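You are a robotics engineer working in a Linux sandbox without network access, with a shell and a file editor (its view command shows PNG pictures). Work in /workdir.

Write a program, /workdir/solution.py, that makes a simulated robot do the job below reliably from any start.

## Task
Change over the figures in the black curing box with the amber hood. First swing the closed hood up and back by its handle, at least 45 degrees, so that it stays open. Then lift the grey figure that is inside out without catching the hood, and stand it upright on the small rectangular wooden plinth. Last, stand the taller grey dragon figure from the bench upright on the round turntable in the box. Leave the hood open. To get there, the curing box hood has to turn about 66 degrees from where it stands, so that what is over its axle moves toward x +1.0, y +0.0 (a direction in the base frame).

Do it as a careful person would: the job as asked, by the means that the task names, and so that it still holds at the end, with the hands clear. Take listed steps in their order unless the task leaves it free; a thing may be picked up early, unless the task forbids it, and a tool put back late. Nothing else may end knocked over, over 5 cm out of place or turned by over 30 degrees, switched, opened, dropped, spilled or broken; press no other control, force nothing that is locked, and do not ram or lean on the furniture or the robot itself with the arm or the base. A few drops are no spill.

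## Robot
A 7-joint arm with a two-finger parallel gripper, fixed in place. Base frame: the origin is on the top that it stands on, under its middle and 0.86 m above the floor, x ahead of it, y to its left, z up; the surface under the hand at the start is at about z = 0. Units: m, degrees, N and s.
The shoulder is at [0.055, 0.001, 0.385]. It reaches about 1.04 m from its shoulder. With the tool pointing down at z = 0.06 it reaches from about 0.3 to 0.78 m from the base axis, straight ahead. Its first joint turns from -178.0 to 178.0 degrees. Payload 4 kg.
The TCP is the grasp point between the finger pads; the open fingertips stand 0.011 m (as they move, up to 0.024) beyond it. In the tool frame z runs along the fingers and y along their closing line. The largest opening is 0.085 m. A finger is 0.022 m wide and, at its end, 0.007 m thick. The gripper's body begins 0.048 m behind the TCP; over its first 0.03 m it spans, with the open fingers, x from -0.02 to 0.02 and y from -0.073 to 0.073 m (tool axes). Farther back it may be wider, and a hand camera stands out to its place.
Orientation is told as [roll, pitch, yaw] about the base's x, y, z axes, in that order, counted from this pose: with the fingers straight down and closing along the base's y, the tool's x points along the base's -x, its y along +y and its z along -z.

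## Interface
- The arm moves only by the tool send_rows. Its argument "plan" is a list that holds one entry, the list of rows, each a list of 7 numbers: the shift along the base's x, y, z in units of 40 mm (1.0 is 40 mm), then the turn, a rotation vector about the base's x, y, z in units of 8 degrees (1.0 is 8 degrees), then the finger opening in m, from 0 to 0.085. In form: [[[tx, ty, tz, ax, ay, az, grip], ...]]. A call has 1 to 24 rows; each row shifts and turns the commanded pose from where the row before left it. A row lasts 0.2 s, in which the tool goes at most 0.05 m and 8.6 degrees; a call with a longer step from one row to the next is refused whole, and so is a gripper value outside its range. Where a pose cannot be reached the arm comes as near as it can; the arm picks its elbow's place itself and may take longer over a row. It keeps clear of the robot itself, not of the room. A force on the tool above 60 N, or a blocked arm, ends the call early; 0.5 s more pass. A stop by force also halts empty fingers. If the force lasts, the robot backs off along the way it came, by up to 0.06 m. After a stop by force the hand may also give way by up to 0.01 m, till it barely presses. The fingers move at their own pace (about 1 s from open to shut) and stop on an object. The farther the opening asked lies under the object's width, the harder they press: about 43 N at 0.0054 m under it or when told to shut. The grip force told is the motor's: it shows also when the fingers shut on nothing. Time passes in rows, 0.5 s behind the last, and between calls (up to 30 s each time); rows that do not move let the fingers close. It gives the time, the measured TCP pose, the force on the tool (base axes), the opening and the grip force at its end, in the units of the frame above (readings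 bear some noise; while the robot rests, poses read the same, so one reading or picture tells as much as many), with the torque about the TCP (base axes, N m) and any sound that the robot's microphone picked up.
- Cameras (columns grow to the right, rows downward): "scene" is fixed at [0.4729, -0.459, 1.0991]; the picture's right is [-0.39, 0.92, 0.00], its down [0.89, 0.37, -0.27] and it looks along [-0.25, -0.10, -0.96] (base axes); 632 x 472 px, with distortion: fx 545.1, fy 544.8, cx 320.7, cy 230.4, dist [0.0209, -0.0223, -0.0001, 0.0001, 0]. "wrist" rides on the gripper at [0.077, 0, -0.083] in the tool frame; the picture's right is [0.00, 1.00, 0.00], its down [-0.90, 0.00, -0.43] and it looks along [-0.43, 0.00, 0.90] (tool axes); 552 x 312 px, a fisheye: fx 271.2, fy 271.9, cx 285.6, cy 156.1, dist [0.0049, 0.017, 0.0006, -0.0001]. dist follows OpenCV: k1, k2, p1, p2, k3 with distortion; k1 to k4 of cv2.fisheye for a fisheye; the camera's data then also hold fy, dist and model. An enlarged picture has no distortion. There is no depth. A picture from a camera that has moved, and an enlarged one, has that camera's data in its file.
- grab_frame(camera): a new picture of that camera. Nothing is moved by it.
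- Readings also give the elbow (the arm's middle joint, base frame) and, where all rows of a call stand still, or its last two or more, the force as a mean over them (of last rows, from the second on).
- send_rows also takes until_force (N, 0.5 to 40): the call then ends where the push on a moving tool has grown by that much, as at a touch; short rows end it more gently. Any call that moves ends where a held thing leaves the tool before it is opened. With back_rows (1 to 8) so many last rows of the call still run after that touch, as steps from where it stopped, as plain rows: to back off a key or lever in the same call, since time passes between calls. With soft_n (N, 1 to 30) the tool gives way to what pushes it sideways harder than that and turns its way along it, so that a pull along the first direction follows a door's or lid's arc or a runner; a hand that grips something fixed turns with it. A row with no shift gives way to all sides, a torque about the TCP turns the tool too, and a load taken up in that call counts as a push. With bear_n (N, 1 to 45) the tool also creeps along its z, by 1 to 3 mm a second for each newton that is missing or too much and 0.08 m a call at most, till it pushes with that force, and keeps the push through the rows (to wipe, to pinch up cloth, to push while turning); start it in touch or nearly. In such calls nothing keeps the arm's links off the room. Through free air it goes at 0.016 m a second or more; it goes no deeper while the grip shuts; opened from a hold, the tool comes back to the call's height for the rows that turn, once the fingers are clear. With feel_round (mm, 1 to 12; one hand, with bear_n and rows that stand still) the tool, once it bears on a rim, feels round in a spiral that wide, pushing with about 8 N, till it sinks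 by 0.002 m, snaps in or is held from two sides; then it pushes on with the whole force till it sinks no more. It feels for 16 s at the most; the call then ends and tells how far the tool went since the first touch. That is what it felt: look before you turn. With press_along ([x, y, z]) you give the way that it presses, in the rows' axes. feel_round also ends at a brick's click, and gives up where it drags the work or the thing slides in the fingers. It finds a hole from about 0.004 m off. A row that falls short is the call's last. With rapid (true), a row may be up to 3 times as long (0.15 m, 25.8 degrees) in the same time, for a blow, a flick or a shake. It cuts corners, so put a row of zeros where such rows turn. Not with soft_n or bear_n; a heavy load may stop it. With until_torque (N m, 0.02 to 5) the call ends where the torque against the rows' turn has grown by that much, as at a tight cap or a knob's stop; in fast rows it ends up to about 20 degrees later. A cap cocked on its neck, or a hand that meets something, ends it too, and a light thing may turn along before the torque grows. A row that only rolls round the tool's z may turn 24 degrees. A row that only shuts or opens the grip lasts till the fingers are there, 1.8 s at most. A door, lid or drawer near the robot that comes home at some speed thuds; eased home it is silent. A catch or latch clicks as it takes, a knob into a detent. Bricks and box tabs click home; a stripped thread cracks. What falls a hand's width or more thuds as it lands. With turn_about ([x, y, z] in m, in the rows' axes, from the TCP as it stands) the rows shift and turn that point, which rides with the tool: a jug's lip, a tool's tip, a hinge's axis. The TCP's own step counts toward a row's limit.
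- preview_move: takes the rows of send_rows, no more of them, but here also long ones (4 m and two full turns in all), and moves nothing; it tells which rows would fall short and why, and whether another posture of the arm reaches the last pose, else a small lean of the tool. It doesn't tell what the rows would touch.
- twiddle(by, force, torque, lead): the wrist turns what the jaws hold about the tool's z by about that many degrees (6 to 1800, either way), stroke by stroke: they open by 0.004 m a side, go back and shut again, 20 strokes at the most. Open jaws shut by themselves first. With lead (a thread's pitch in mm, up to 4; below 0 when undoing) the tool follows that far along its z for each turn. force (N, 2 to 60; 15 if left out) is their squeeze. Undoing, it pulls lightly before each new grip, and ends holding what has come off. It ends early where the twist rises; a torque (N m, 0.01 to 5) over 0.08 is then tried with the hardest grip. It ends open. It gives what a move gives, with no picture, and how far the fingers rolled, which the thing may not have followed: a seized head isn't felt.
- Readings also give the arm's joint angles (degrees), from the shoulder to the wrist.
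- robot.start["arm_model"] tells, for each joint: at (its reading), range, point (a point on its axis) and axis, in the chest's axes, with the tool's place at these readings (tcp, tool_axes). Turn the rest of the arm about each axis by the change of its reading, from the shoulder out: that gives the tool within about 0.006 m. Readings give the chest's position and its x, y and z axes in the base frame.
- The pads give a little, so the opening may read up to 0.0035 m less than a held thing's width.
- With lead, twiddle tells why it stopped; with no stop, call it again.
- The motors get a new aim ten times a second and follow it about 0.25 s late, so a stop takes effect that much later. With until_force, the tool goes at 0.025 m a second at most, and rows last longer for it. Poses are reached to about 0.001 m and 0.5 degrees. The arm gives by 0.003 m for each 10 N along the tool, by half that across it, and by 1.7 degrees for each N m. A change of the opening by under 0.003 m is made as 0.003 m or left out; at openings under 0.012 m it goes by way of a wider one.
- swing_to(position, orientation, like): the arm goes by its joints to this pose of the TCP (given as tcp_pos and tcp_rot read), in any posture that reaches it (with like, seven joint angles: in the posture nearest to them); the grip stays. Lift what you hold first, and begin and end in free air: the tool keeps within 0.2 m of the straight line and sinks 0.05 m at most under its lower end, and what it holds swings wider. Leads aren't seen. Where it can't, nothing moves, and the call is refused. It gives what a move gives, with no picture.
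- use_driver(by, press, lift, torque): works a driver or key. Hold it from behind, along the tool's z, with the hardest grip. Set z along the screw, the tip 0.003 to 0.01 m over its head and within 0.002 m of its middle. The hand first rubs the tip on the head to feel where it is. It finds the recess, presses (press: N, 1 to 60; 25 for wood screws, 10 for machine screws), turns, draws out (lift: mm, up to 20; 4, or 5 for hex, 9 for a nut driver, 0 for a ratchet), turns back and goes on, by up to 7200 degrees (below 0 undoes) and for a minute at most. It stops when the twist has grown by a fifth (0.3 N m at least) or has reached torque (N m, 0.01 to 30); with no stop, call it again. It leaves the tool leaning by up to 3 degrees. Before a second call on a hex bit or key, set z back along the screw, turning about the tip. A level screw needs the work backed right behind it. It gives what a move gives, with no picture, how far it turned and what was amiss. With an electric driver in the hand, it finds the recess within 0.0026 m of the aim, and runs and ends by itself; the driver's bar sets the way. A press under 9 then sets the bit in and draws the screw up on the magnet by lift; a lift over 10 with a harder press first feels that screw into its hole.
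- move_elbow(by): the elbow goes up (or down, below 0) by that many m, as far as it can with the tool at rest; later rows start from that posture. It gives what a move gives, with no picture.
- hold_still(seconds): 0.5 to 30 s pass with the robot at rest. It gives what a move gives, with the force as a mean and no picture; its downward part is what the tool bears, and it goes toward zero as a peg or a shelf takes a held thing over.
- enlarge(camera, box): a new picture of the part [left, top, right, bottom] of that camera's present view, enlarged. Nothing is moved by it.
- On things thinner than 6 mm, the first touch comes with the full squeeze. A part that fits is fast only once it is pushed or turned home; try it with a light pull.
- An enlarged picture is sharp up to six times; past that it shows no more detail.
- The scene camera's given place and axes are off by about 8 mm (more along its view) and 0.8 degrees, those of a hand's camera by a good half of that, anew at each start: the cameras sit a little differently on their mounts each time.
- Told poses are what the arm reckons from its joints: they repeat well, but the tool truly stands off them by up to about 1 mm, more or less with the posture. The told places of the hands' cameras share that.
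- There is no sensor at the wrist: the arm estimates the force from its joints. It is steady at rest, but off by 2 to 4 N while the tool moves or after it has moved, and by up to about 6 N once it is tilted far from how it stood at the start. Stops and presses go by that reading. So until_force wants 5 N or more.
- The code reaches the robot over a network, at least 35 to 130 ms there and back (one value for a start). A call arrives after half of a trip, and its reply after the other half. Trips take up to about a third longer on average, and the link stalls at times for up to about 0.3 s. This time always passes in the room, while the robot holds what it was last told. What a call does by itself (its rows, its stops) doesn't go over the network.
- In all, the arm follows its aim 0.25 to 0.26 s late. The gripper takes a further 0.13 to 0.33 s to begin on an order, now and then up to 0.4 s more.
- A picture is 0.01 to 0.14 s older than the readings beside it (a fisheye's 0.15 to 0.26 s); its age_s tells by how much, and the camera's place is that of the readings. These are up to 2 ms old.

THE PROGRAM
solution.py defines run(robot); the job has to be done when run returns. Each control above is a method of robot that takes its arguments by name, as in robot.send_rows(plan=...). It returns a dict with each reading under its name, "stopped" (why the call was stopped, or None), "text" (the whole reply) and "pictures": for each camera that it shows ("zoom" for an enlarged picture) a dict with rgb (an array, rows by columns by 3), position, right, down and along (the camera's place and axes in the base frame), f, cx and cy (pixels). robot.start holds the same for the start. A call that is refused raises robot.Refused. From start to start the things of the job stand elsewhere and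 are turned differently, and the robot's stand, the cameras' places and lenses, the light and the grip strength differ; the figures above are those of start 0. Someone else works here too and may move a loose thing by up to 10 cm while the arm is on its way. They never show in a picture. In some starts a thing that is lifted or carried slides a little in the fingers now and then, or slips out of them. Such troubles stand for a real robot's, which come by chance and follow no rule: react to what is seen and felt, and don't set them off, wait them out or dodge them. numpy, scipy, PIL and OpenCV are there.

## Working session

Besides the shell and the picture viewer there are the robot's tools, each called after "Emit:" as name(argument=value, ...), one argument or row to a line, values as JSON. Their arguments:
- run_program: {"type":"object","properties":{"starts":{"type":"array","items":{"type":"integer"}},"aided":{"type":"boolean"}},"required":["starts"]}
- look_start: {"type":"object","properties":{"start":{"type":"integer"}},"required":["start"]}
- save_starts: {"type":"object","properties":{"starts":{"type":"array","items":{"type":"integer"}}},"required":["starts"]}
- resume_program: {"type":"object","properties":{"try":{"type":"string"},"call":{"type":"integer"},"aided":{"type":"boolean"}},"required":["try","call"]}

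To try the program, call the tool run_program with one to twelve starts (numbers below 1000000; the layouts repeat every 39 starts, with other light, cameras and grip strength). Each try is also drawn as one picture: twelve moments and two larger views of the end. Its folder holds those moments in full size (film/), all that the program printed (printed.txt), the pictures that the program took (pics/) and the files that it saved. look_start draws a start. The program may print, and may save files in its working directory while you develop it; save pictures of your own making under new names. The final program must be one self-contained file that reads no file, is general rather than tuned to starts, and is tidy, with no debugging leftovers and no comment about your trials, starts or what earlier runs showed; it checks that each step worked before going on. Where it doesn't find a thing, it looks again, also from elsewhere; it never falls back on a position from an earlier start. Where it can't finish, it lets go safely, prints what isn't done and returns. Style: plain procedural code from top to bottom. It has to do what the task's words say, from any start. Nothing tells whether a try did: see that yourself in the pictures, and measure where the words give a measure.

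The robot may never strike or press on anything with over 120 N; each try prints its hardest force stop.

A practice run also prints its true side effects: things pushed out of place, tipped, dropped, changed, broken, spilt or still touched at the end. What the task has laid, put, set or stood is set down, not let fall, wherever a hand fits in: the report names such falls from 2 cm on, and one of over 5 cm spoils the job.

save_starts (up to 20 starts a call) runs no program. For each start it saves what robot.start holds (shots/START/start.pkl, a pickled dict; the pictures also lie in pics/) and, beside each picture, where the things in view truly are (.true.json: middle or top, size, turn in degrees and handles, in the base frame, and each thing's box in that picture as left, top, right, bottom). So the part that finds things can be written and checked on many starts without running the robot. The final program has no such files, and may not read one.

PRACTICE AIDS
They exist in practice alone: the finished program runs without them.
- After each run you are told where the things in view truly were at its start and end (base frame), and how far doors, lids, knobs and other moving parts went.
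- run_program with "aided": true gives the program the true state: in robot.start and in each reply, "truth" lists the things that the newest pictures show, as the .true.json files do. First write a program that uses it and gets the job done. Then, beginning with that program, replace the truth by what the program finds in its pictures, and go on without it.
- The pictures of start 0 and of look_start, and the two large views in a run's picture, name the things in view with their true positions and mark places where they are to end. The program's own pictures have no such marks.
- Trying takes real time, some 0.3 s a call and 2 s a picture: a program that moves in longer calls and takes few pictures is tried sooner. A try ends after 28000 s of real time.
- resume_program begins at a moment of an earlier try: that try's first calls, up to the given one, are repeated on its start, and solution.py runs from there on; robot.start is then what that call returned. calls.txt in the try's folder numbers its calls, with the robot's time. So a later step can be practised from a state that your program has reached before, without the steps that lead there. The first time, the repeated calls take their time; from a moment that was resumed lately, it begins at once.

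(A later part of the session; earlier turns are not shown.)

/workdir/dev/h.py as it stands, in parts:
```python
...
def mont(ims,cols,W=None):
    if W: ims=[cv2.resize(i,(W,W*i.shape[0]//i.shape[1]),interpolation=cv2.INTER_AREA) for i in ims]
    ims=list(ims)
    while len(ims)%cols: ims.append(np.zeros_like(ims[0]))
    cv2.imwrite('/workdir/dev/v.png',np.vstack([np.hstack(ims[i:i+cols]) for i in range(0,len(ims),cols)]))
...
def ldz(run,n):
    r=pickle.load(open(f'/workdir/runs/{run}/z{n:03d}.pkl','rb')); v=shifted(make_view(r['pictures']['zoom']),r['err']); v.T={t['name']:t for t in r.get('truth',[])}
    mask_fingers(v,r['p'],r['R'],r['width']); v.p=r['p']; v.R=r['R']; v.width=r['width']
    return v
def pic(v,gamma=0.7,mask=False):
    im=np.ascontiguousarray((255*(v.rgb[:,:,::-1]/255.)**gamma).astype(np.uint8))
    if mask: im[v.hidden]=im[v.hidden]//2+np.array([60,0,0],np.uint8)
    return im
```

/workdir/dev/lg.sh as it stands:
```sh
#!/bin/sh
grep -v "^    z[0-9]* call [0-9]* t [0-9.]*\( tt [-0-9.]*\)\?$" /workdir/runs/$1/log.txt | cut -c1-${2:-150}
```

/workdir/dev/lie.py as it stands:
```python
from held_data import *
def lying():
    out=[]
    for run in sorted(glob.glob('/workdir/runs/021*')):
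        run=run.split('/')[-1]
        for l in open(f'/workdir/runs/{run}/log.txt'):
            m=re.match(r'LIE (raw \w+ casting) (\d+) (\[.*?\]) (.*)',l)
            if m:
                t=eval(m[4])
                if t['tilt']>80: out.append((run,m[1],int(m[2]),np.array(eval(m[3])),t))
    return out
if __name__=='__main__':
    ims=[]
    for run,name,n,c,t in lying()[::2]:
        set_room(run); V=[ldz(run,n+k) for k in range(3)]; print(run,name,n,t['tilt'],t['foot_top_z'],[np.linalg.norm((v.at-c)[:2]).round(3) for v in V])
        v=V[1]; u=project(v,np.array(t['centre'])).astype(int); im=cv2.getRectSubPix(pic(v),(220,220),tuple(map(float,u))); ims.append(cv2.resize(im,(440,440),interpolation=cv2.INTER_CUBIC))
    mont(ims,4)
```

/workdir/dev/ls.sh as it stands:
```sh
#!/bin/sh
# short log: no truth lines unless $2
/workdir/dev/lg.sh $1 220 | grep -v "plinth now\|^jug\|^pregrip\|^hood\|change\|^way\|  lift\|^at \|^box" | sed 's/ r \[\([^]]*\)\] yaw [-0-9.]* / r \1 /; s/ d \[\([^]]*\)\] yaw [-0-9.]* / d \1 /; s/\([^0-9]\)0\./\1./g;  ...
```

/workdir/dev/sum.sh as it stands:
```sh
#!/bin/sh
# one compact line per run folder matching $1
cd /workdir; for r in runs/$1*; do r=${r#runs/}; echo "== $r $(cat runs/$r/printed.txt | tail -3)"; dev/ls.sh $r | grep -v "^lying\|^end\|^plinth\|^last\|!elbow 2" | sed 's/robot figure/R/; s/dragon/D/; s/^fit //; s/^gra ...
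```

```bash
cd /workdir; cat src/d_find.py
```

```text
# ---------------------------------------------------------------- finding things

def around(point, reach, step):
    span = np.arange(-reach, reach + step / 2, step)
    return point[0] + span, point[1] + span


def near_enough(points):
    return np.linalg.norm((points - hand.shoulder)[:, :2], axis=1) < REACH


def bench_cells(step):
    """Places on the bench before the machines, in the base frame."""
    cells = grid(np.arange(-0.55, -0.11, step), np.arange(-0.36, 0.44, step), [0.0])
    cells = placed(cells, room.box.at, room.box.axes)
    return cells[near_enough(cells)]


def within(points, thing, size, middle=0.0):
    return (np.abs(local(points, thing) - middle)[..., :2] < size[:2] / 2).all(-1)


def level(points):
    """The height of what a figure would stand on at these places."""
    return np.select([np.linalg.norm((points - room.box.at)[..., :2], axis=-1) < TABLE_RADIUS,
                      within(points, room.box, BOX_SIZE, BOX_MIDDLE), within(points, room.plinth, PLINTH_SIZE)],
                     [TABLE_TOP, BOX_SIZE[2], PLINTH_SIZE[2]], 0.0)


def hood_at(box, angle):
    """The hood as a body with its origin in the middle of its open side."""
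    axes = box.axes @ turned(pitch=angle)
    return body(box.at + box.axes @ HINGE - axes[..., 0] * HOOD_SIZE[0] / 2, axes)


def hood_match(views, hood, scale):
    return outline_match(views, "warm", rectangle(HOOD_SIZE), HOOD_SIZE[2], hood.at, hood.axes, scale, 0.3)


def box_match(views, poses, scale):
    """The amber hood's outline, with the purple button and the cyan display before it."""
    box = flat_body(poses)
    score = 2 * hood_match(views, hood_at(box, 0.0), scale)
    for channel, spots in (("purple", [BUTTON]), ("cyan", DISPLAY + np.outer([-1, 0, 1], [0, 0.02, 0]))):
        spots = placed(spots, box.at, box.axes)
        colour = [sample(view, channel, project(view, spots), 0.005 / pixel_size(view, spots)) for view in views]
        score += np.nan_to_num(np.tanh(np.mean(colour, -1) / 0.3)).max(0) / 2
    return score / 3


def spot_box(view):
    """The box anywhere in one picture, roughly."""
    cyan = sample(view, "cyan", all_pixels(view), 0.008 * view.f / view.at[2])
    cyan = np.nan_to_num(cyan)
    peaks = np.argwhere((cyan == maximum_filter(cyan, 9)) & (cyan > 0.1))
    peaks = peaks[np.argsort(-cyan[tuple(peaks.T)])[:40]]
    if not len(peaks):
        return None
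    toward = rays(view, peaks[:, ::-1])
    displays = view.at + toward * (DISPLAY[2] - view.at[2]) / toward[:, 2:]
    turns = grid(np.arange(-180, 180, 5.0), np.arange(-0.03, 0.031, 0.01))
    offsets = np.einsum("nij,nj->ni", turned(yaw=turns[:, 0]), DISPLAY + np.outer(turns[:, 1], [0, 1, 0]))
    poses = on_level(displays[:, None] - offsets, turns[:, 0]).reshape(-1, 3)
    pose, score = best_fit(lambda p, scale: box_match([view], p, scale), poses, [0.01, 0.01, 5], 0.008)
    return (pose, score) if score > 0.5 else None


def fit_box(views, rough):
    poses = grid(*around(rough, 0.05, 0.01), rough[2] + np.arange(-8, 9, 4))
    return best_fit(lambda p, scale: box_match(views, p, scale), poses, [0.01, 0.01, 4], 0.006)


def fit_hood(views):
    angle, score = best_fit(lambda p, scale: hood_match(views, hood_at(room.box, p[:, 0]), scale),
                            grid(np.arange(0.0, 86.0)), [2], 0.004, keep=3)
    return angle[0], score


def fit_plinth(views, places):
    def score(poses, scale):
        plinth = flat_body(poses)
        return outline_match(views, "warm", rectangle(PLINTH_SIZE, 6), PLINTH_SIZE[2],
                             plinth.at, plinth.axes, scale, 0.2)

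    places = places[~within(places, room.box, BOX_SIZE + 0.06, BOX_MIDDLE)]
    poses = np.concatenate([on_level(places, yaw) for yaw in range(0, 180, 15)])
    pose, score = best_fit(score, poses, [0.012, 0.012, 15], 0.008)
    return flat_body(pose), score


def base_match(views, at, axes, scale):
    return outline_match(views, "dark", circle(BASE_RADIUS), BASE_HEIGHT, at, axes, scale, 0.6)


def rim_match(views, figure, height, scale):
    return loop_match(views, placed(circle(BASE_RADIUS, 24) + height * UP, figure.at, figure.axes), scale)


def faint_lines(views, loops, scale):
    steps = np.concatenate([edge_steps(view, "dark", loop, scale)[0] for view in views for loop in loops], -1)
    faint = np.tanh(np.abs(steps) / 0.05) * np.exp(-(steps / 0.5) ** 2)
    return np.nansum(faint, -1) / np.maximum(np.isfinite(steps).sum(-1), steps.shape[-1] / 3)


def fit_jug(views):
    """The clear jug shows only as faint lines: its rim, its foot and its handle."""
    def score(places, scale):
        return faint_lines(views, [on_level(places, z)[:, None] + circle(radius, 40)
                                   for radius, z in ((JUG_RADIUS, JUG_HEIGHT), (JUG_FOOT, 0.0))], scale)

    place, rating = best_fit(score, bench_cells(0.007)[:, :2], [0.007, 0.007], 0.003)
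    jugs = flat_body(on_level(np.tile(place, (180, 1)), np.arange(0, 360, 2)))
    edge = np.concatenate([np.linspace(a, b, 10) for a, b in zip(JUG_HANDLE, JUG_HANDLE[1:])])
    handle = np.concatenate([edge, edge[::-1] * [1, -1, 1]])
    best = faint_lines(views, [placed(handle, jugs.at, jugs.axes)], 0.002).argmax()
    return body(jugs.at[best], jugs.axes[best]), rating


def map_cells():
    """The map's cells in the box's frame, and the same in the base frame."""
    xs, ys = CORNER[0] + CELL[0] * np.arange(170), CORNER[1] + CELL[1] * np.arange(190)
    cells = grid(xs, ys, [0.0]).reshape(len(xs), len(ys), 3)
    return cells, placed(cells, room.box.at, room.box.axes)


def find_clutter(views):
    """The map's cells that show as bare bench in none of the views."""
    cells, ground = map_cells()
    bare = np.zeros(cells.shape[:2], bool)
    for view in views:
        plain = True
        for channel, limit in (("dark", 0.5), ("warm", 0.22), ("purple", 0.12)):
            usual = np.nanmedian(sample(view, channel, project(view, bench_cells(0.02))))
            plain = plain & (np.abs(sample(view, channel, project(view, ground + 0.02 * UP)) - usual) < limit)
        bare |= plain
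    return ~bare & (cells[..., 0] < -0.11) & ~within(ground, room.box, BOX_SIZE + 0.02, BOX_MIDDLE)


def stereo(views, centre, reach):
    """Gives a function that tells, from 0 to 1, how well the views agree on a surface near points."""
    xs, ys = around(centre, reach, 0.0008)
    ground = grid(xs, ys, [0.0]).reshape(len(xs), len(ys), 3)
    details = [np.where(view.hidden, 0, gaussian_filter(view.channels["dark"], 0.8)
                        - gaussian_filter(view.channels["dark"], 3)) for view in views]
    layers = []
    for z in np.arange(0.0, 0.19, 0.002):
        flats = [cv2.remap(detail, project(view, ground + z * UP).astype(np.float32), None, cv2.INTER_LINEAR)
                 for view, detail in zip(views, details)]
        flats = [(flat, np.sqrt(cv2.blur(flat * flat, (5, 5)) + 0.02 ** 2)) for flat in flats]
        agreement = np.min([cv2.blur(a * b, (5, 5)) / (size_a * size_b)
                            for (a, size_a), (b, size_b) in itertools.combinations(flats, 2)], 0)
        layers.append(cv2.blur(agreement.clip(0), (3, 3))[::2, ::2])
    near, wide = (maximum_filter(np.stack(layers, -1), (n, n, n + 2)) for n in (3, 5))

    def agreement_at(points, scale):
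        index = np.moveaxis((points - ground[0, 0]) / [0.0016, 0.0016, 0.002], -1, 0)
        return map_coordinates(wide if scale > 0.0024 else near, index, order=1)

    return agreement_at


def standing_body(poses):
    """From its foot's [x, y, yaw]."""
    return body(on_level(poses, level(on_level(poses, 0.0))), turned(yaw=poses[..., 2]))


def lying_body(poses, tilt):
    """From its foot's [x, y, heading, spin]."""
    foot = standing_body(poses)
    return body(foot.at + (BASE_RADIUS + 0.002) * UP, foot.axes @ turned(pitch=tilt) @ turned(yaw=poses[..., 3]))


def shape_match(figure, agreement, thing, scale):
    """How well the stereo views show the figure's marks, with free air round them, at this pose."""
    beside = np.concatenate([circle(0.045, 8) + 0.04 * UP, circle(0.045, 8) + 0.07 * UP,
                             circle(0.012, 4) + (figure.height + 0.025) * UP])
    on, off = (agreement(placed(points, thing.at, thing.axes), scale).mean(-1)
               for points in (np.array(figure.marks) / 1000, beside))
    other = next(other for other in room.figures if other is not figure)
    return on - off - (np.linalg.norm(thing.at - other.at, axis=-1) < 0.03)


def fit_standing(figure, views, agreement, centre):
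    def shape(poses, scale):
        return shape_match(figure, agreement, standing_body(poses), scale)

    def score(poses, scale):
        return shape(poses, scale) + rim_match(views, standing_body(poses), BASE_HEIGHT, scale)

    poses = grid(*around(centre, 0.072, 0.004), np.arange(0, 360, 15))
    poses = poses[np.argsort(-rate_all(shape, poses, 0.003))[:6000]]
    pose, rating = best_fit(score, poses, [0.004, 0.004, 15], 0.003)
    log("fit", figure.name, pose.round(3), round(shape(pose, 0.0012), 2), round(rating, 2))
    return standing_body(pose), rating * (shape(pose, 0.0012) > 0.42)


def fit_lying(figure, views, agreement, centre):
    def foot_match(poses, scale):
        thing = lying_body(poses, figure.lying_tilt)
        return base_match(views, thing.at, thing.axes, scale)

    def score(poses, scale):
        thing = lying_body(poses, figure.lying_tilt)
        return shape_match(figure, agreement, thing, scale) + 2 * foot_match(poses, scale)

    poses = grid(*around(centre, 0.095, 0.005), np.arange(0, 360, 15), [0.0])
    poses = poses[np.argsort(-rate_all(foot_match, poses, 0.004))[:400]]
    poses = np.concatenate([poses + [0, 0, 0, spin] for spin in range(0, 360, 30)])
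    pose, rating = best_fit(score, poses, [0.005, 0.005, 15, 30], 0.003)
    foot = foot_match(pose, 0.0012)
    log("lying", figure.name, pose.round(3), round(rating - 2 * foot, 2), round(foot, 2))
    return lying_body(pose, figure.lying_tilt) if foot > 0.45 and rating - 2 * foot > 0.33 else None


def fit_figure(figure, views, centre):
    """The figure near the centre, or None. Unless it clearly stands, it may have fallen."""
    agreement = stereo(views, centre, 0.125)
    standing, rating = fit_standing(figure, views, agreement, centre)
    if rating > 1.15:
        return standing
    enough = 0.65 if standing.at[2] >= BOX_SIZE[2] else 0.76
    return fit_lying(figure, views, agreement, centre) or (standing if rating > enough else None)


def facing_skin(figure, eye):
    """Points in the figure's frame, roughly where an eye there sees its lower part."""
    toward = unit(on_level(eye, 0.0))
    across, height = grid(np.arange(-0.018, 0.019, 0.002), np.arange(0.022, figure.grip_height - 0.011, 0.002)).T
    trunk = np.outer(across, np.cross(UP, toward)) + np.outer(height, UP) + 0.006 * toward
    wall = np.concatenate([circle(BASE_RADIUS + 0.001, 80) + z * UP for z in np.arange(-0.002, 0.015, 0.002)])
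    top = grid(*around([0, 0], 0.024, 0.0024), [0.018])
    base = np.concatenate([wall, top[np.linalg.norm(top[:, :2], axis=1) < 0.024]])
    return np.concatenate([trunk, base[base @ toward > -0.007]])


def follow_held(figure, view, lifted):
    """Correct the gripped figure's pose by matching its edges with those in the last view of it.

    Closing jaws shift and spin it on the ground; once lifted, it slides and swings between them.
    Says whether the figure was recognised.
    """
    last_view, last = figure.last_seen
    skin = facing_skin(figure, local(last_view.at, last))
    pinched, closing = local(hand.pose[:3], figure), tool_axes(hand.pose)[:, 1]

    def moved(changes):
        axes = turned(changes[..., 3], changes[..., 4]) @ figure.axes @ turned(yaw=changes[..., 5])
        return body(figure.at + changes[..., :3], axes)

    def doubt(changes):
        thing = moved(changes)
        slide = thing.at + thing.axes @ pinched - hand.pose[:3]
        twist = np.linalg.norm(thing.axes @ (closing @ figure.axes) - closing, axis=-1)
        sunk = np.maximum(level(figure.at) - 0.003 - thing.at[:, 2], 0)
        odd = 0.1 * twist if lifted else np.abs(changes) @ [0, 0, 12, 0.002, 0.002, 0]
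        return odd + (slide ** 2).sum(1) / 0.09 ** 2 + (sunk / 0.01) ** 2 + 0.0005 * np.abs(changes[:, 3:]).sum(1)

    def score(changes, scale):
        points = skin[::7] if len(changes) > 1 else skin
        thing = moved(changes)
        before = grain(last_view, placed(points, last.at, last.axes), scale)
        now = grain(view, placed(points, thing.at, thing.axes), scale)
        return (unit(now) @ unit(before).conj()).real - doubt(changes)

    rating = unchanged = score(np.zeros((1, 6)), 0.0012)[0]
    if unchanged < 0.65:
        leans = np.arange(-36, 37, 12)
        changes = grid(*around([0, 0], 0.048, 0.004), np.arange(-0.024, 0.013, 0.006), leans, leans, [0.0])
        change, rating = best_fit(score, changes[doubt(changes) < 0.17], [0.004, 0.004, 0.006, 12, 12, 20], 0.003)
        log("  change", (change * [1000, 1000, 1000, 1, 1, 1]).round())
        if rating > max(0.3, unchanged + 0.05):
            vars(figure).update(vars(moved(change)))
    log("held", round(unchanged, 2), round(rating, 2), (figure.at + figure.axes[:, 2] * (0.053 if figure.height > 0.1 else 0.0365)).round(3), "tilt", round(tilt_of(figure)))
    if rating > 0.3:
        figure.last_seen = view, body(figure.at, figure.axes)
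    return rating > 0.3
```

```bash
cd /workdir; cat > dev/t1.py <<'E'
exec(open('/workdir/dev/h.py').read())
r='032_start1026'
mont([pic(ldz(r,n),0.6) for n in (57,58,59,60,61,62,63,64,69)],3,420)
E
python3 dev/t1.py
```

```text
(no output)
```

View /workdir/dev/v.png

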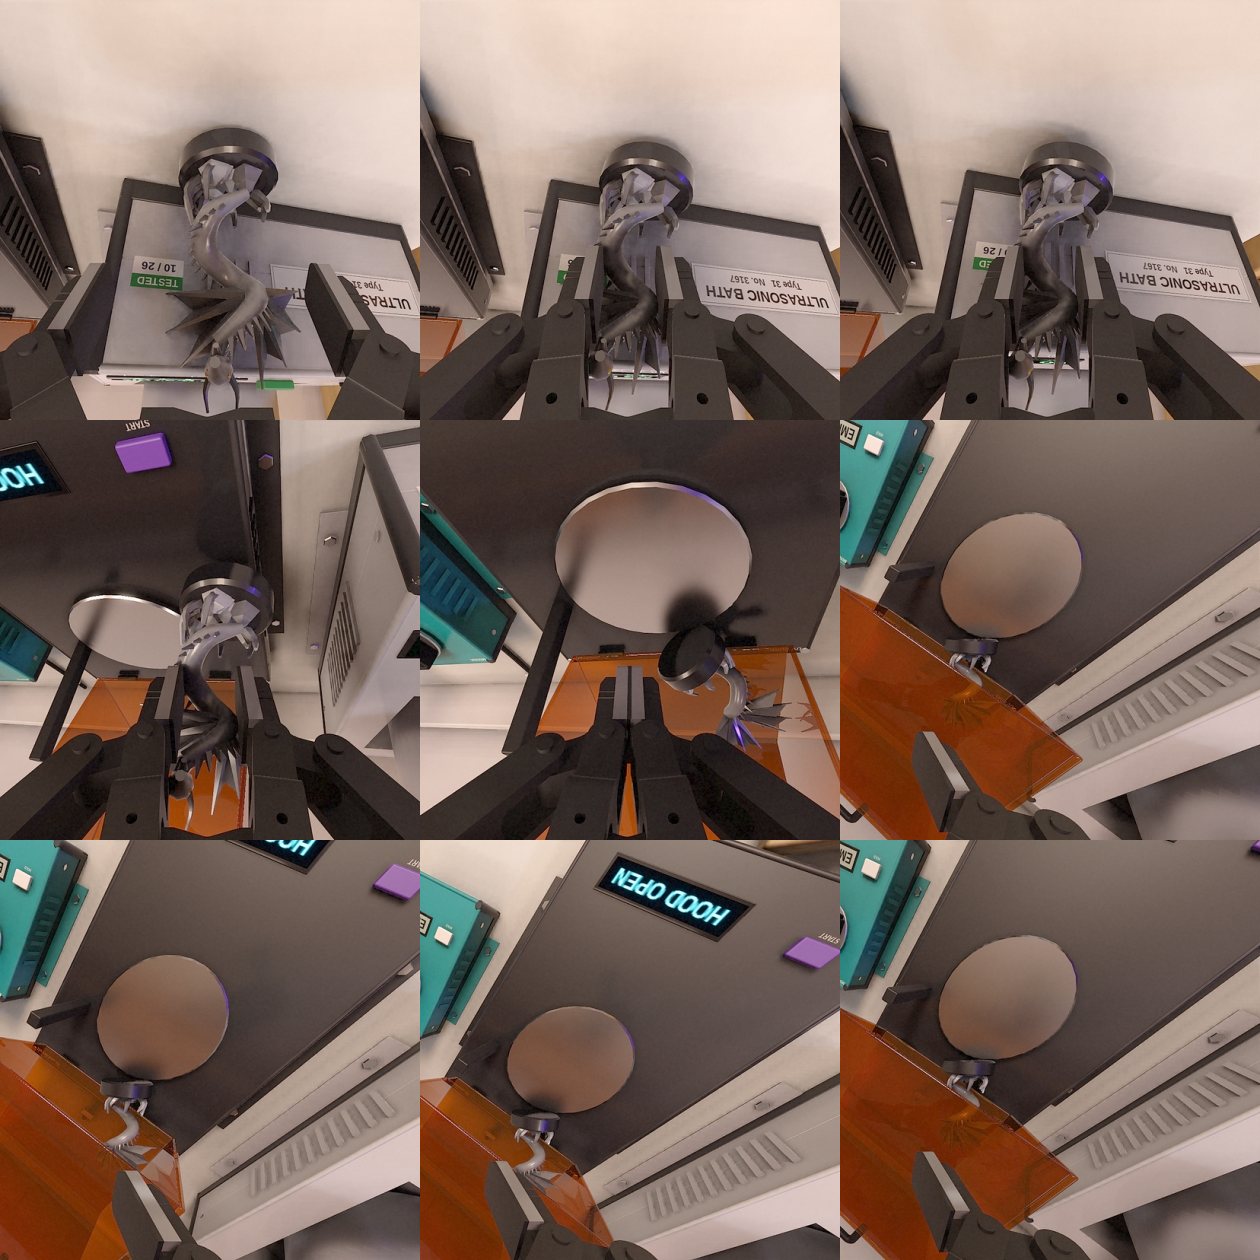

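```bash
cd /workdir; for r in runs/02[0-9]* runs/03*; do n=$(grep -c "left the tool" $r/log.txt 2>/dev/null); [ "$n" != "0" ] && [ -n "$n" ] && echo -n "$(basename $r):$n "; done; ls -d runs/02* runs/03* | wc -l
```

```text
025_start3:1 028_start69:1 028_start83:2 031_start346:1 032_start1019:4 032_start1026:2 60
```

```bash
cd /workdir; dev/ls.sh 032_start1019 | cut -c1-150; grep -A3 "left the tool" runs/032_start1019/log.txt | cut -c1-170
```

```text
plinth [.108 -.724 .0] .84
fit dragon [.152 -.822 18.45] .61 1.13
lying dragon [.145 -.801 298.5 279.0] .51 .34
fit robot figure [.475 -.62 261.45] .63 .98
lying robot figure [.509 -.718 347.25 196.5] .54 .19
grasp [.472 -.62 .097 .0 -38.0 -8.0] rel -91 [2.15 2.18] [2.15]
last look .31
closed .0624 33.9
 h(.97 .97 t0) h(.81 .81 t0)
  !stop 79 stopped in row 12: the held thing left the tool; the commanded pose is now the measured on [.3645 -.6491 .1085] [-2.7 -
 h(-.05 .43 t16) h(.29 .67 t17)
loose grip -.016 [[.35 -.66 .04]]
 h(.63 .79 t15)
touch 29 .0168
touch 29 .0164
plinth [.108 -.724 .0] .84
fit robot figure [.351 -.67 336.75] .8 1.06
lying robot figure [.325 -.703 135.3 210.0] .47 .27
grasp [.348 -.669 .089 .0 -38.0 -24.0] rel 1 [.99 1.02] [.99]
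last look .22
closed .016 33.9
 h(.59 .67 t3) h(.8 .8 t3) h(-.01 .38 t19) h(.53 .73 t2)
loose grip .019 [[.21 -.7 .0]]
touch -6 .0164
plinth [.109 -.724 .0] .85
fit robot figure [.206 -.698 321.0] .71 1.28
grasp [.204 -.696 .049 .0 -38.0 -40.0] rel 1 [.41 .43] [.41]
last look .53
closed .016 33.5
 h(.6 .93 t0) h(.89 .89 t0) h(.16 .57 t17) h(.74 .74 t0)
touch -2 .016
fit robot figure [.107 -.725 -38.55] .74 1.29
plinth [.109 -.724 .0] .78
fit dragon [.152 -.821 10.2] .62 1.22
grasp [.141 -.816 .074 .0 -32.0 256.0] rel 114 [4.52 4.61] [4.52]
last look .75
closed .0476 28.3
 h(.64 .83 t1)
  !stop 232 stopped in row 2: the held thing left the tool; the commanded pose is now the measured one [.14 -.8157 .0869] [-4.2 -.
 h(.22 .66 t5)
  !stop 235 stopped in row 5: the held thing left the tool; the commanded pose is now the measured one [.1398 -.807 .1481] [-5.4 -
plinth [.107 -.723 .0] .75
fit dragon [.149 -.841 57.75] .66 1.3
grasp [.147 -.837 .074 .0 -39.0 244.0] rel 174 [4.93 5.15] [4.93]
last look .69
closed .0183 33.4
 h(.31 .76 t5) h(.89 .89 t5)
  !stop 281 stopped in row 5: the held thing left the tool; the commanded pose is now the measured one [.124 -.6073 .0917] [-3.8 1
 h(.15 .64 t11) h(.74 .74 t9) h(.72 .72 t3) h(.84 .84 t3) h(.91 .91 t3) h(.61 .76 t5) h(.47 .75 t3)
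touch 0 .0052
fit dragon [.464 -.64 139.2] .47 .91
lying dragon [.471 -.717 -5.25 283.5] .54 .18
fit robot figure [.107 -.725 321.0] .76 1.33
end 460.0
  !stop 79 stopped in row 12: the held thing left the tool; the commanded pose is now the measured on [0.3645, -0.6491, 0.1085] [-2.7, -2.1, -0.5]
    z024 call 81 t 106.4
at [0.365, -0.649, 0.109, 0.1, -38.1, -18.1] 0.0164 34
  change [1.0, 11.0, 3.0, 15.0, 4.0, 6.0]
--
  !stop 232 stopped in row 2: the held thing left the tool; the commanded pose is now the measured one [0.14, -0.8157, 0.0869] [-4.2, -0.5, 0.6]
    z066 call 233 t 310.7
at [0.14, -0.816, 0.087, -0.4, -32.1, 256.2] 0.0364 33
  change [3.0, -15.0, -10.0, -5.0, -0.0, 3.0]
--
  !stop 235 stopped in row 5: the held thing left the tool; the commanded pose is now the measured one [0.1398, -0.807, 0.1481] [-5.4, -0.1, -0.3]
    z067 call 237 t 315.8
at [0.14, -0.807, 0.148, -0.3, -32.1, 256.2] 0.0 17
    z068 call 244 t 332.5
--
  !stop 281 stopped in row 5: the held thing left the tool; the commanded pose is now the measured one [0.124, -0.6073, 0.0917] [-3.8, 1.7, 0.9]
    z079 call 283 t 385.6
at [0.124, -0.607, 0.092, 0.6, -39.4, 243.6] 0.0056 32
  change [-19.0, -16.0, -12.0, -1.0, 10.0, -2.0]
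```

```bash
cd /workdir; for p in 026 027 028 031; do dev/sum.sh $p; done | grep -B1 "LEFT\|loose\|t1[0-9]\|t2[0-9]" | grep -v "^--" | sed 's/[DR] \.[0-9]* [0-9.]*|//g' | cut -c1-420
```

```text
== 026_start46 
g178|w.016| .92t1 .79t1 .67t1 .71t0 .94t0 .86t1|touch -1 .016|g-127|w.05| .92t0 .89t0 .55t5|loose grip .017 [[.21 -.51 .0]]|touch 6 .0464|touch 6 .0464|g56|w.05| .68t0 .9t0 .77t1 .77t1 .65t1 .73t1|touch 1 .0491|
== 027_start65 
g6|w.0161| .66t7 .86t7 .52t11 .67t0 .73t0|touch 5 .0161|g12|w.03| .9t0 .83t4 .81t7 .9t7 .89t7 .85t9 .69t8 .65t8|touch 1 .0281|
== 028_start69 
g155|w.0239| .66t0|INJ plinth [.003 .049 .0]| .77t0|  !stop 79 LEFT| .48t20|loose grip .019 [[.33 -.7 .04]]| .75t0|touch 2 .0164|g-178|w.016| .68t4 .73t4 .74t2 .93t0 .88t0|touch 1 .016|INJ D [-.024 -.04 .0]|g12|g12|w.0304| .89t0 .85t0 .73t1 .77t1 .71t1 .74t1|touch -1 .0304|
== 028_start83 
g-90|w.0619| .94t0|INJ plinth [-.067 .03 .0]| .77t0 .56t3|  !stop 83 LEFT|g163|w.0515| .69t110 .95t110 .91t110 .71t26|touch -4 .0515|g-12|g-83|w.0611| .97t0 .93t0 .76t0|touch 0 .0611|INJ D [-.004 -.062 .0]|g116|g116|w.0481| .8t1 .86t1 .86t1 .7t2 .53t8|  !stop 305 LEFT| .53t18|loose grip .012 [[.21 -.6 .0]]| .91t0|touch 7 .0052|touch 7 .0052|g0|w.0328| .83t0 .78t4 .68t2 .82t1 .82t1 .84t1|touch 2 .0312|
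== 031_start346 
g-179|w.016| .79t0 .61t0 .62t2 .7t2 .87t2|touch -2 .016|g64|w.0491| .89t0 .74t0 .69t2|  !stop 144 LEFT| .29t1|loose grip .01 [[.17 -.5 .0]]| .28t1|touch 14 .012|touch 14 .012|g-129|w.0489| .94t3 .83t3 .5t5|loose grip .021 [[.22 -.6 .0]]|touch -3 .0476|g62|w.0484| .93t3 .76t3 .66t3 .76t2 .84t2 .57t2 .53t2|touch 0 .0484|
```

```bash
cd /workdir; grep -H "LIE" runs/021*/log.txt | cut -c1-220; cat dev/g2.py | head -60; ls runs/021_start10 | head -5; cat dev/t25.py | head -50
```

```text
runs/021_start10/log.txt:LIE raw robot casting 27 [0.178, -0.5, 0.017] {'name': 'raw robot casting', 'centre': [0.178, -0.5, 0.017], 'size': [0.063, 0.052, 0.073], 'yaw': 29.0, 'tilt': 111, 'foot_top_z': [-0.02, 0.054]}
runs/021_start10/log.txt:LIE raw robot casting 30 [0.203, -0.52, 0.017] {'name': 'raw robot casting', 'centre': [0.178, -0.5, 0.017], 'size': [0.063, 0.052, 0.073], 'yaw': 29.0, 'tilt': 111, 'foot_top_z': [-0.02, 0.054]}
runs/021_start10/log.txt:LIE raw dragon casting 44 [0.179, -0.648, 0.053] {'name': 'raw dragon casting', 'centre': [0.179, -0.648, 0.053], 'size': [0.059, 0.052, 0.106], 'yaw': -110.0, 'tilt': 0, 'foot_top_z': [0.0, 0.10
runs/021_start10/log.txt:LIE raw dragon casting 47 [0.204, -0.668, 0.053] {'name': 'raw dragon casting', 'centre': [0.179, -0.648, 0.053], 'size': [0.059, 0.052, 0.106], 'yaw': -110.0, 'tilt': 0, 'foot_top_z': [0.0, 0.10
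runs/021_start11/log.txt:LIE raw robot casting 26 [0.144, -0.654, 0.018] {'name': 'raw robot casting', 'centre': [0.144, -0.654, 0.018], 'size': [0.063, 0.052, 0.073], 'yaw': -51.0, 'tilt': 107, 'foot_top_z': [-0.022, 0.
runs/021_start11/log.txt:LIE raw robot casting 29 [0.169, -0.674, 0.018] {'name': 'raw robot casting', 'centre': [0.144, -0.654, 0.018], 'size': [0.063, 0.052, 0.073], 'yaw': -51.0, 'tilt': 107, 'foot_top_z': [-0.022, 0.
runs/021_start11/log.txt:LIE raw dragon casting 46 [0.23, -0.466, 0.024] {'name': 'raw dragon casting', 'centre': [0.23, -0.466, 0.024], 'size': [0.059, 0.052, 0.106], 'yaw': 44.0, 'tilt': 93, 'foot_top_z': [-0.005, 0.05
runs/021_start11/log.txt:LIE raw dragon casting 49 [0.255, -0.486, 0.024] {'name': 'raw dragon casting', 'centre': [0.23, -0.466, 0.024], 'size': [0.059, 0.052, 0.106], 'yaw': 44.0, 'tilt': 93, 'foot_top_z': [-0.005, 0.0
runs/021_start13/log.txt:LIE raw robot casting 26 [0.152, -0.52, 0.017] {'name': 'raw robot casting', 'centre': [0.152, -0.52, 0.017], 'size': [0.063, 0.052, 0.073], 'yaw': 110.0, 'tilt': 111, 'foot_top_z': [-0.02, 0.054
runs/021_start13/log.txt:LIE raw robot casting 29 [0.177, -0.54, 0.017] {'name': 'raw robot casting', 'centre': [0.152, -0.52, 0.017], 'size': [0.063, 0.052, 0.073], 'yaw': 110.0, 'tilt': 111, 'foot_top_z': [-0.02, 0.054
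runs/021_start13/log.txt:LIE raw dragon casting 43 [0.069, -0.631, 0.021] {'name': 'raw dragon casting', 'centre': [0.069, -0.631, 0.021], 'size': [0.059, 0.052, 0.106], 'yaw': -58.0, 'tilt': 97, 'foot_top_z': [-0.023, 0
runs/021_start13/log.txt:LIE raw dragon casting 46 [0.094, -0.651, 0.021] {'name': 'raw dragon casting', 'centre': [0.069, -0.631, 0.021], 'size': [0.059, 0.052, 0.106], 'yaw': -58.0, 'tilt': 97, 'foot_top_z': [-0.023, 0
runs/021_start16/log.txt:LIE raw robot casting 27 [0.19, -0.797, 0.036] {'name': 'raw robot casting', 'centre': [0.19, -0.797, 0.036], 'size': [0.063, 0.052, 0.073], 'yaw': -38.0, 'tilt': 0, 'foot_top_z': [0.0, 0.073]}
runs/021_start16/log.txt:LIE raw robot casting 30 [0.215, -0.817, 0.036] {'name': 'raw robot casting', 'centre': [0.19, -0.797, 0.036], 'size': [0.063, 0.052, 0.073], 'yaw': -38.0, 'tilt': 0, 'foot_top_z': [0.0, 0.073]}
runs/021_start16/log.txt:LIE raw dragon casting 86 [0.166, -0.561, 0.297] {'name': 'raw dragon casting', 'centre': [0.166, -0.561, 0.297], 'size': [0.059, 0.052, 0.106], 'yaw': 113.0, 'tilt': 73, 'foot_top_z': [0.244, 0.
runs/021_start16/log.txt:LIE raw dragon casting 89 [0.191, -0.581, 0.297] {'name': 'raw dragon casting', 'centre': [0.166, -0.561, 0.297], 'size': [0.059, 0.052, 0.106], 'yaw': 113.0, 'tilt': 73, 'foot_top_z': [0.244, 0.
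runs/021_start22/log.txt:LIE raw robot casting 27 [0.057, -0.66, 0.036] {'name': 'raw robot casting', 'centre': [0.057, -0.66, 0.036], 'size': [0.063, 0.052, 0.073], 'yaw': -73.0, 'tilt': 0, 'foot_top_z': [0.0, 0.073]}
runs/021_start22/log.txt:LIE raw robot casting 30 [0.082, -0.68, 0.036] {'name': 'raw robot casting', 'centre': [0.057, -0.66, 0.036], 'size': [0.063, 0.052, 0.073], 'yaw': -73.0, 'tilt': 0, 'foot_top_z': [0.0, 0.073]}
runs/021_start22/log.txt:LIE raw dragon casting 86 [0.231, -0.538, 0.023] {'name': 'raw dragon casting', 'centre': [0.231, -0.538, 0.023], 'size': [0.059, 0.052, 0.106], 'yaw': 160.0, 'tilt': 94, 'foot_top_z': [-0.016, 0
runs/021_start22/log.txt:LIE raw dragon casting 89 [0.256, -0.558, 0.023] {'name': 'raw dragon casting', 'centre': [0.231, -0.538, 0.023], 'size': [0.059, 0.052, 0.106], 'yaw': 160.0, 'tilt': 94, 'foot_top_z': [-0.016, 0
runs/021_start34/log.txt:LIE raw robot casting 27 [0.153, -0.586, 0.017] {'name': 'raw robot casting', 'centre': [0.153, -0.586, 0.017], 'size': [0.063, 0.052, 0.073], 'yaw': -77.0, 'tilt': 111, 'foot_top_z': [-0.02, 0.0
runs/021_start34/log.txt:LIE raw robot casting 30 [0.178, -0.606, 0.017] {'name': 'raw robot casting', 'centre': [0.153, -0.586, 0.017], 'size': [0.063, 0.052, 0.073], 'yaw': -77.0, 'tilt': 111, 'foot_top_z': [-0.02, 0.0
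runs/021_start34/log.txt:LIE raw dragon casting 45 [0.217, -0.473, 0.021] {'name': 'raw dragon casting', 'centre': [0.217, -0.473, 0.021], 'size': [0.059, 0.052, 0.106], 'yaw': -18.0, 'tilt': 97, 'foot_top_z': [-0.023, 0
runs/021_start34/log.txt:LIE raw dragon casting 48 [0.242, -0.493, 0.021] {'name': 'raw dragon casting', 'centre': [0.217, -0.473, 0.021], 'size': [0.059, 0.052, 0.106], 'yaw': -18.0, 'tilt': 97, 'foot_top_z': [-0.023, 0

# ---- topple experiment
def topple(figure,name,k):
    find_figure(figure,likely_places(figure)); map_room(figure)
    cand=placed([(-0.31,0.08,0),(-0.31,-0.05,0),(-0.4,0.1,0),(-0.25,0.17,0),(-0.4,0.0,0),(-0.25,0.0,0)],room.box.at,room.box.axes)
    gap=on_map(room.distance,on_level(cand,0.1),1).clip(0,0.09)-on_map(room.floor,cand,0)
    spot=cand[[gap.argmax()]]
    for _ in range(3):
        if pick_up(figure,spot): break
        find_figure(figure,likely_places(figure))
    carry(figure,spot)
    find_figure(figure,likely_places(figure)); map_room(figure)
    poses,costs=grasp_poses(figure,figure.at[None]); g=poses[0]
    travel(way_in(g)[0]); move(backed(g,STAND_OFF),g,step=0.015); set_grip(0.0)
    held=in_tool(figure,g); e=g.copy(); e[4]+=68; e[3]+=k
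    rim=placed(circle(BASE_RADIUS),held.at,held.axes); e[2]=0.006-(rim@tool_axes(e).T)[:,2].min(); e[2]=max(e[2],0.04)
    move(raised(g,0.02),raised(e,0.015),e); set_grip(OPEN); move(backed(hand.pose,0.07)); move(high(hand.pose))
    t=truth(hand.robot.grab_frame(camera='scene')).get(name) or truth(hand.robot.grab_frame(camera='wrist')).get(name)
    c=np.array(t['centre']) if t else spot[0]
    for off in ([0,0,0],[0.025,-0.02,0]):
        n=hand.robot.n; look_down(c+off); log('LIE',name,n+1,(c+off).round(3),t)
    figure.at=c*[1,1,0]
def _run(robot):
    begin(robot); find_box(); open_hood(); views=survey_bench()
    rf = SimpleNamespace(**ROBOT, at=room.box.at, axes=np.eye(3), goal=room.plinth, tried=[])
    dragon = SimpleNamespace(**DRAGON, at=first_guess(views), axes=np.eye(3), goal=room.box, tried=[])
    room.figures=[rf,dragon]; k=int(1000*dragon.at[0])%5*8-16
    try:
        topple(rf,'raw robot casting',k); topple(dragon,'raw dragon casting',-k)
    except RuntimeError as e: log('ERR',e)
    survey_bench()
calls.txt
film
film.png
log.txt
pics
from lie import *
import sys,h
L=[]; h.log=lambda *a:L.append(a)
def mk(F,V=None): 
    o=[v.T[n] for v in V for n in v.T if n.startswith('raw') and ('dragon' in n)!=(F is DRAGON)]
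    f=SimpleNamespace(**F); room.figures=[f,body(np.r_[o[0]['centre'][:2],max(o[0]['foot_top_z'][0],0)] if o else [9,9,9],None)]; return f
k=int(sys.argv[1]); ims=[]
def show(): return f"L{L[-2][-2:]} S{L[-1][-3:]}"
for run,name,n,c,t in lying()[k::2]:
    set_room(run); V=[ldz(run,n+j) for j in range(3)]; F=DRAGON if 'dragon' in name else ROBOT; t0=time.time()
    b=fit_figure(mk(F,V),V,c)
    print(run[9:],name[4],n,show(),'err',mm(L[-2][2]+L[-2][3]*(0.053 if F is DRAGON else 0.0365)-t['centre']).round(),round(time.time()-t0,1),flush=True)
for run in ('021_start22','021_start16')[k:k+1]:
    set_room(run); R=[]
    for n in range(36,78,3):
        V=[ldz(run,n+j) for j in range(3)]; c=np.mean([v.at for v in V],0); s=''
        for F in (DRAGON,ROBOT):
            b=fit_figure(mk(F,V),V,c); R.append(L[-2][-2:])
    print('false',[r for r in R if r[0]>0.25 and r[1]>0.33],flush=True)
R=[]
for run in ['019_start1','019_start2','019_start5','019_start33','021_start10','021_start13','021_start34','021_start11'][k::2]:
    set_room(run); LL=open(f'/workdir/runs/{run}/log.txt').read().split('\n')
    for i,l in enumerate(LL):
        if l.startswith('fit'):
            n=int([x for x in LL[:i] if x.startswith('    z')][-1].split()[0][1:]); V=[ldz(run,n-j) for j in range(3)]; F=DRAGON if 'dragon' in l else ROBOT
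            b=fit_figure(mk(F,V),V,np.array(nums(l)[:2]+[0])); R.append(F['name'][0]+('T ' if nums(l)[0]>0.4 else ' ')+show())
print('standing',' | '.join(R))
```

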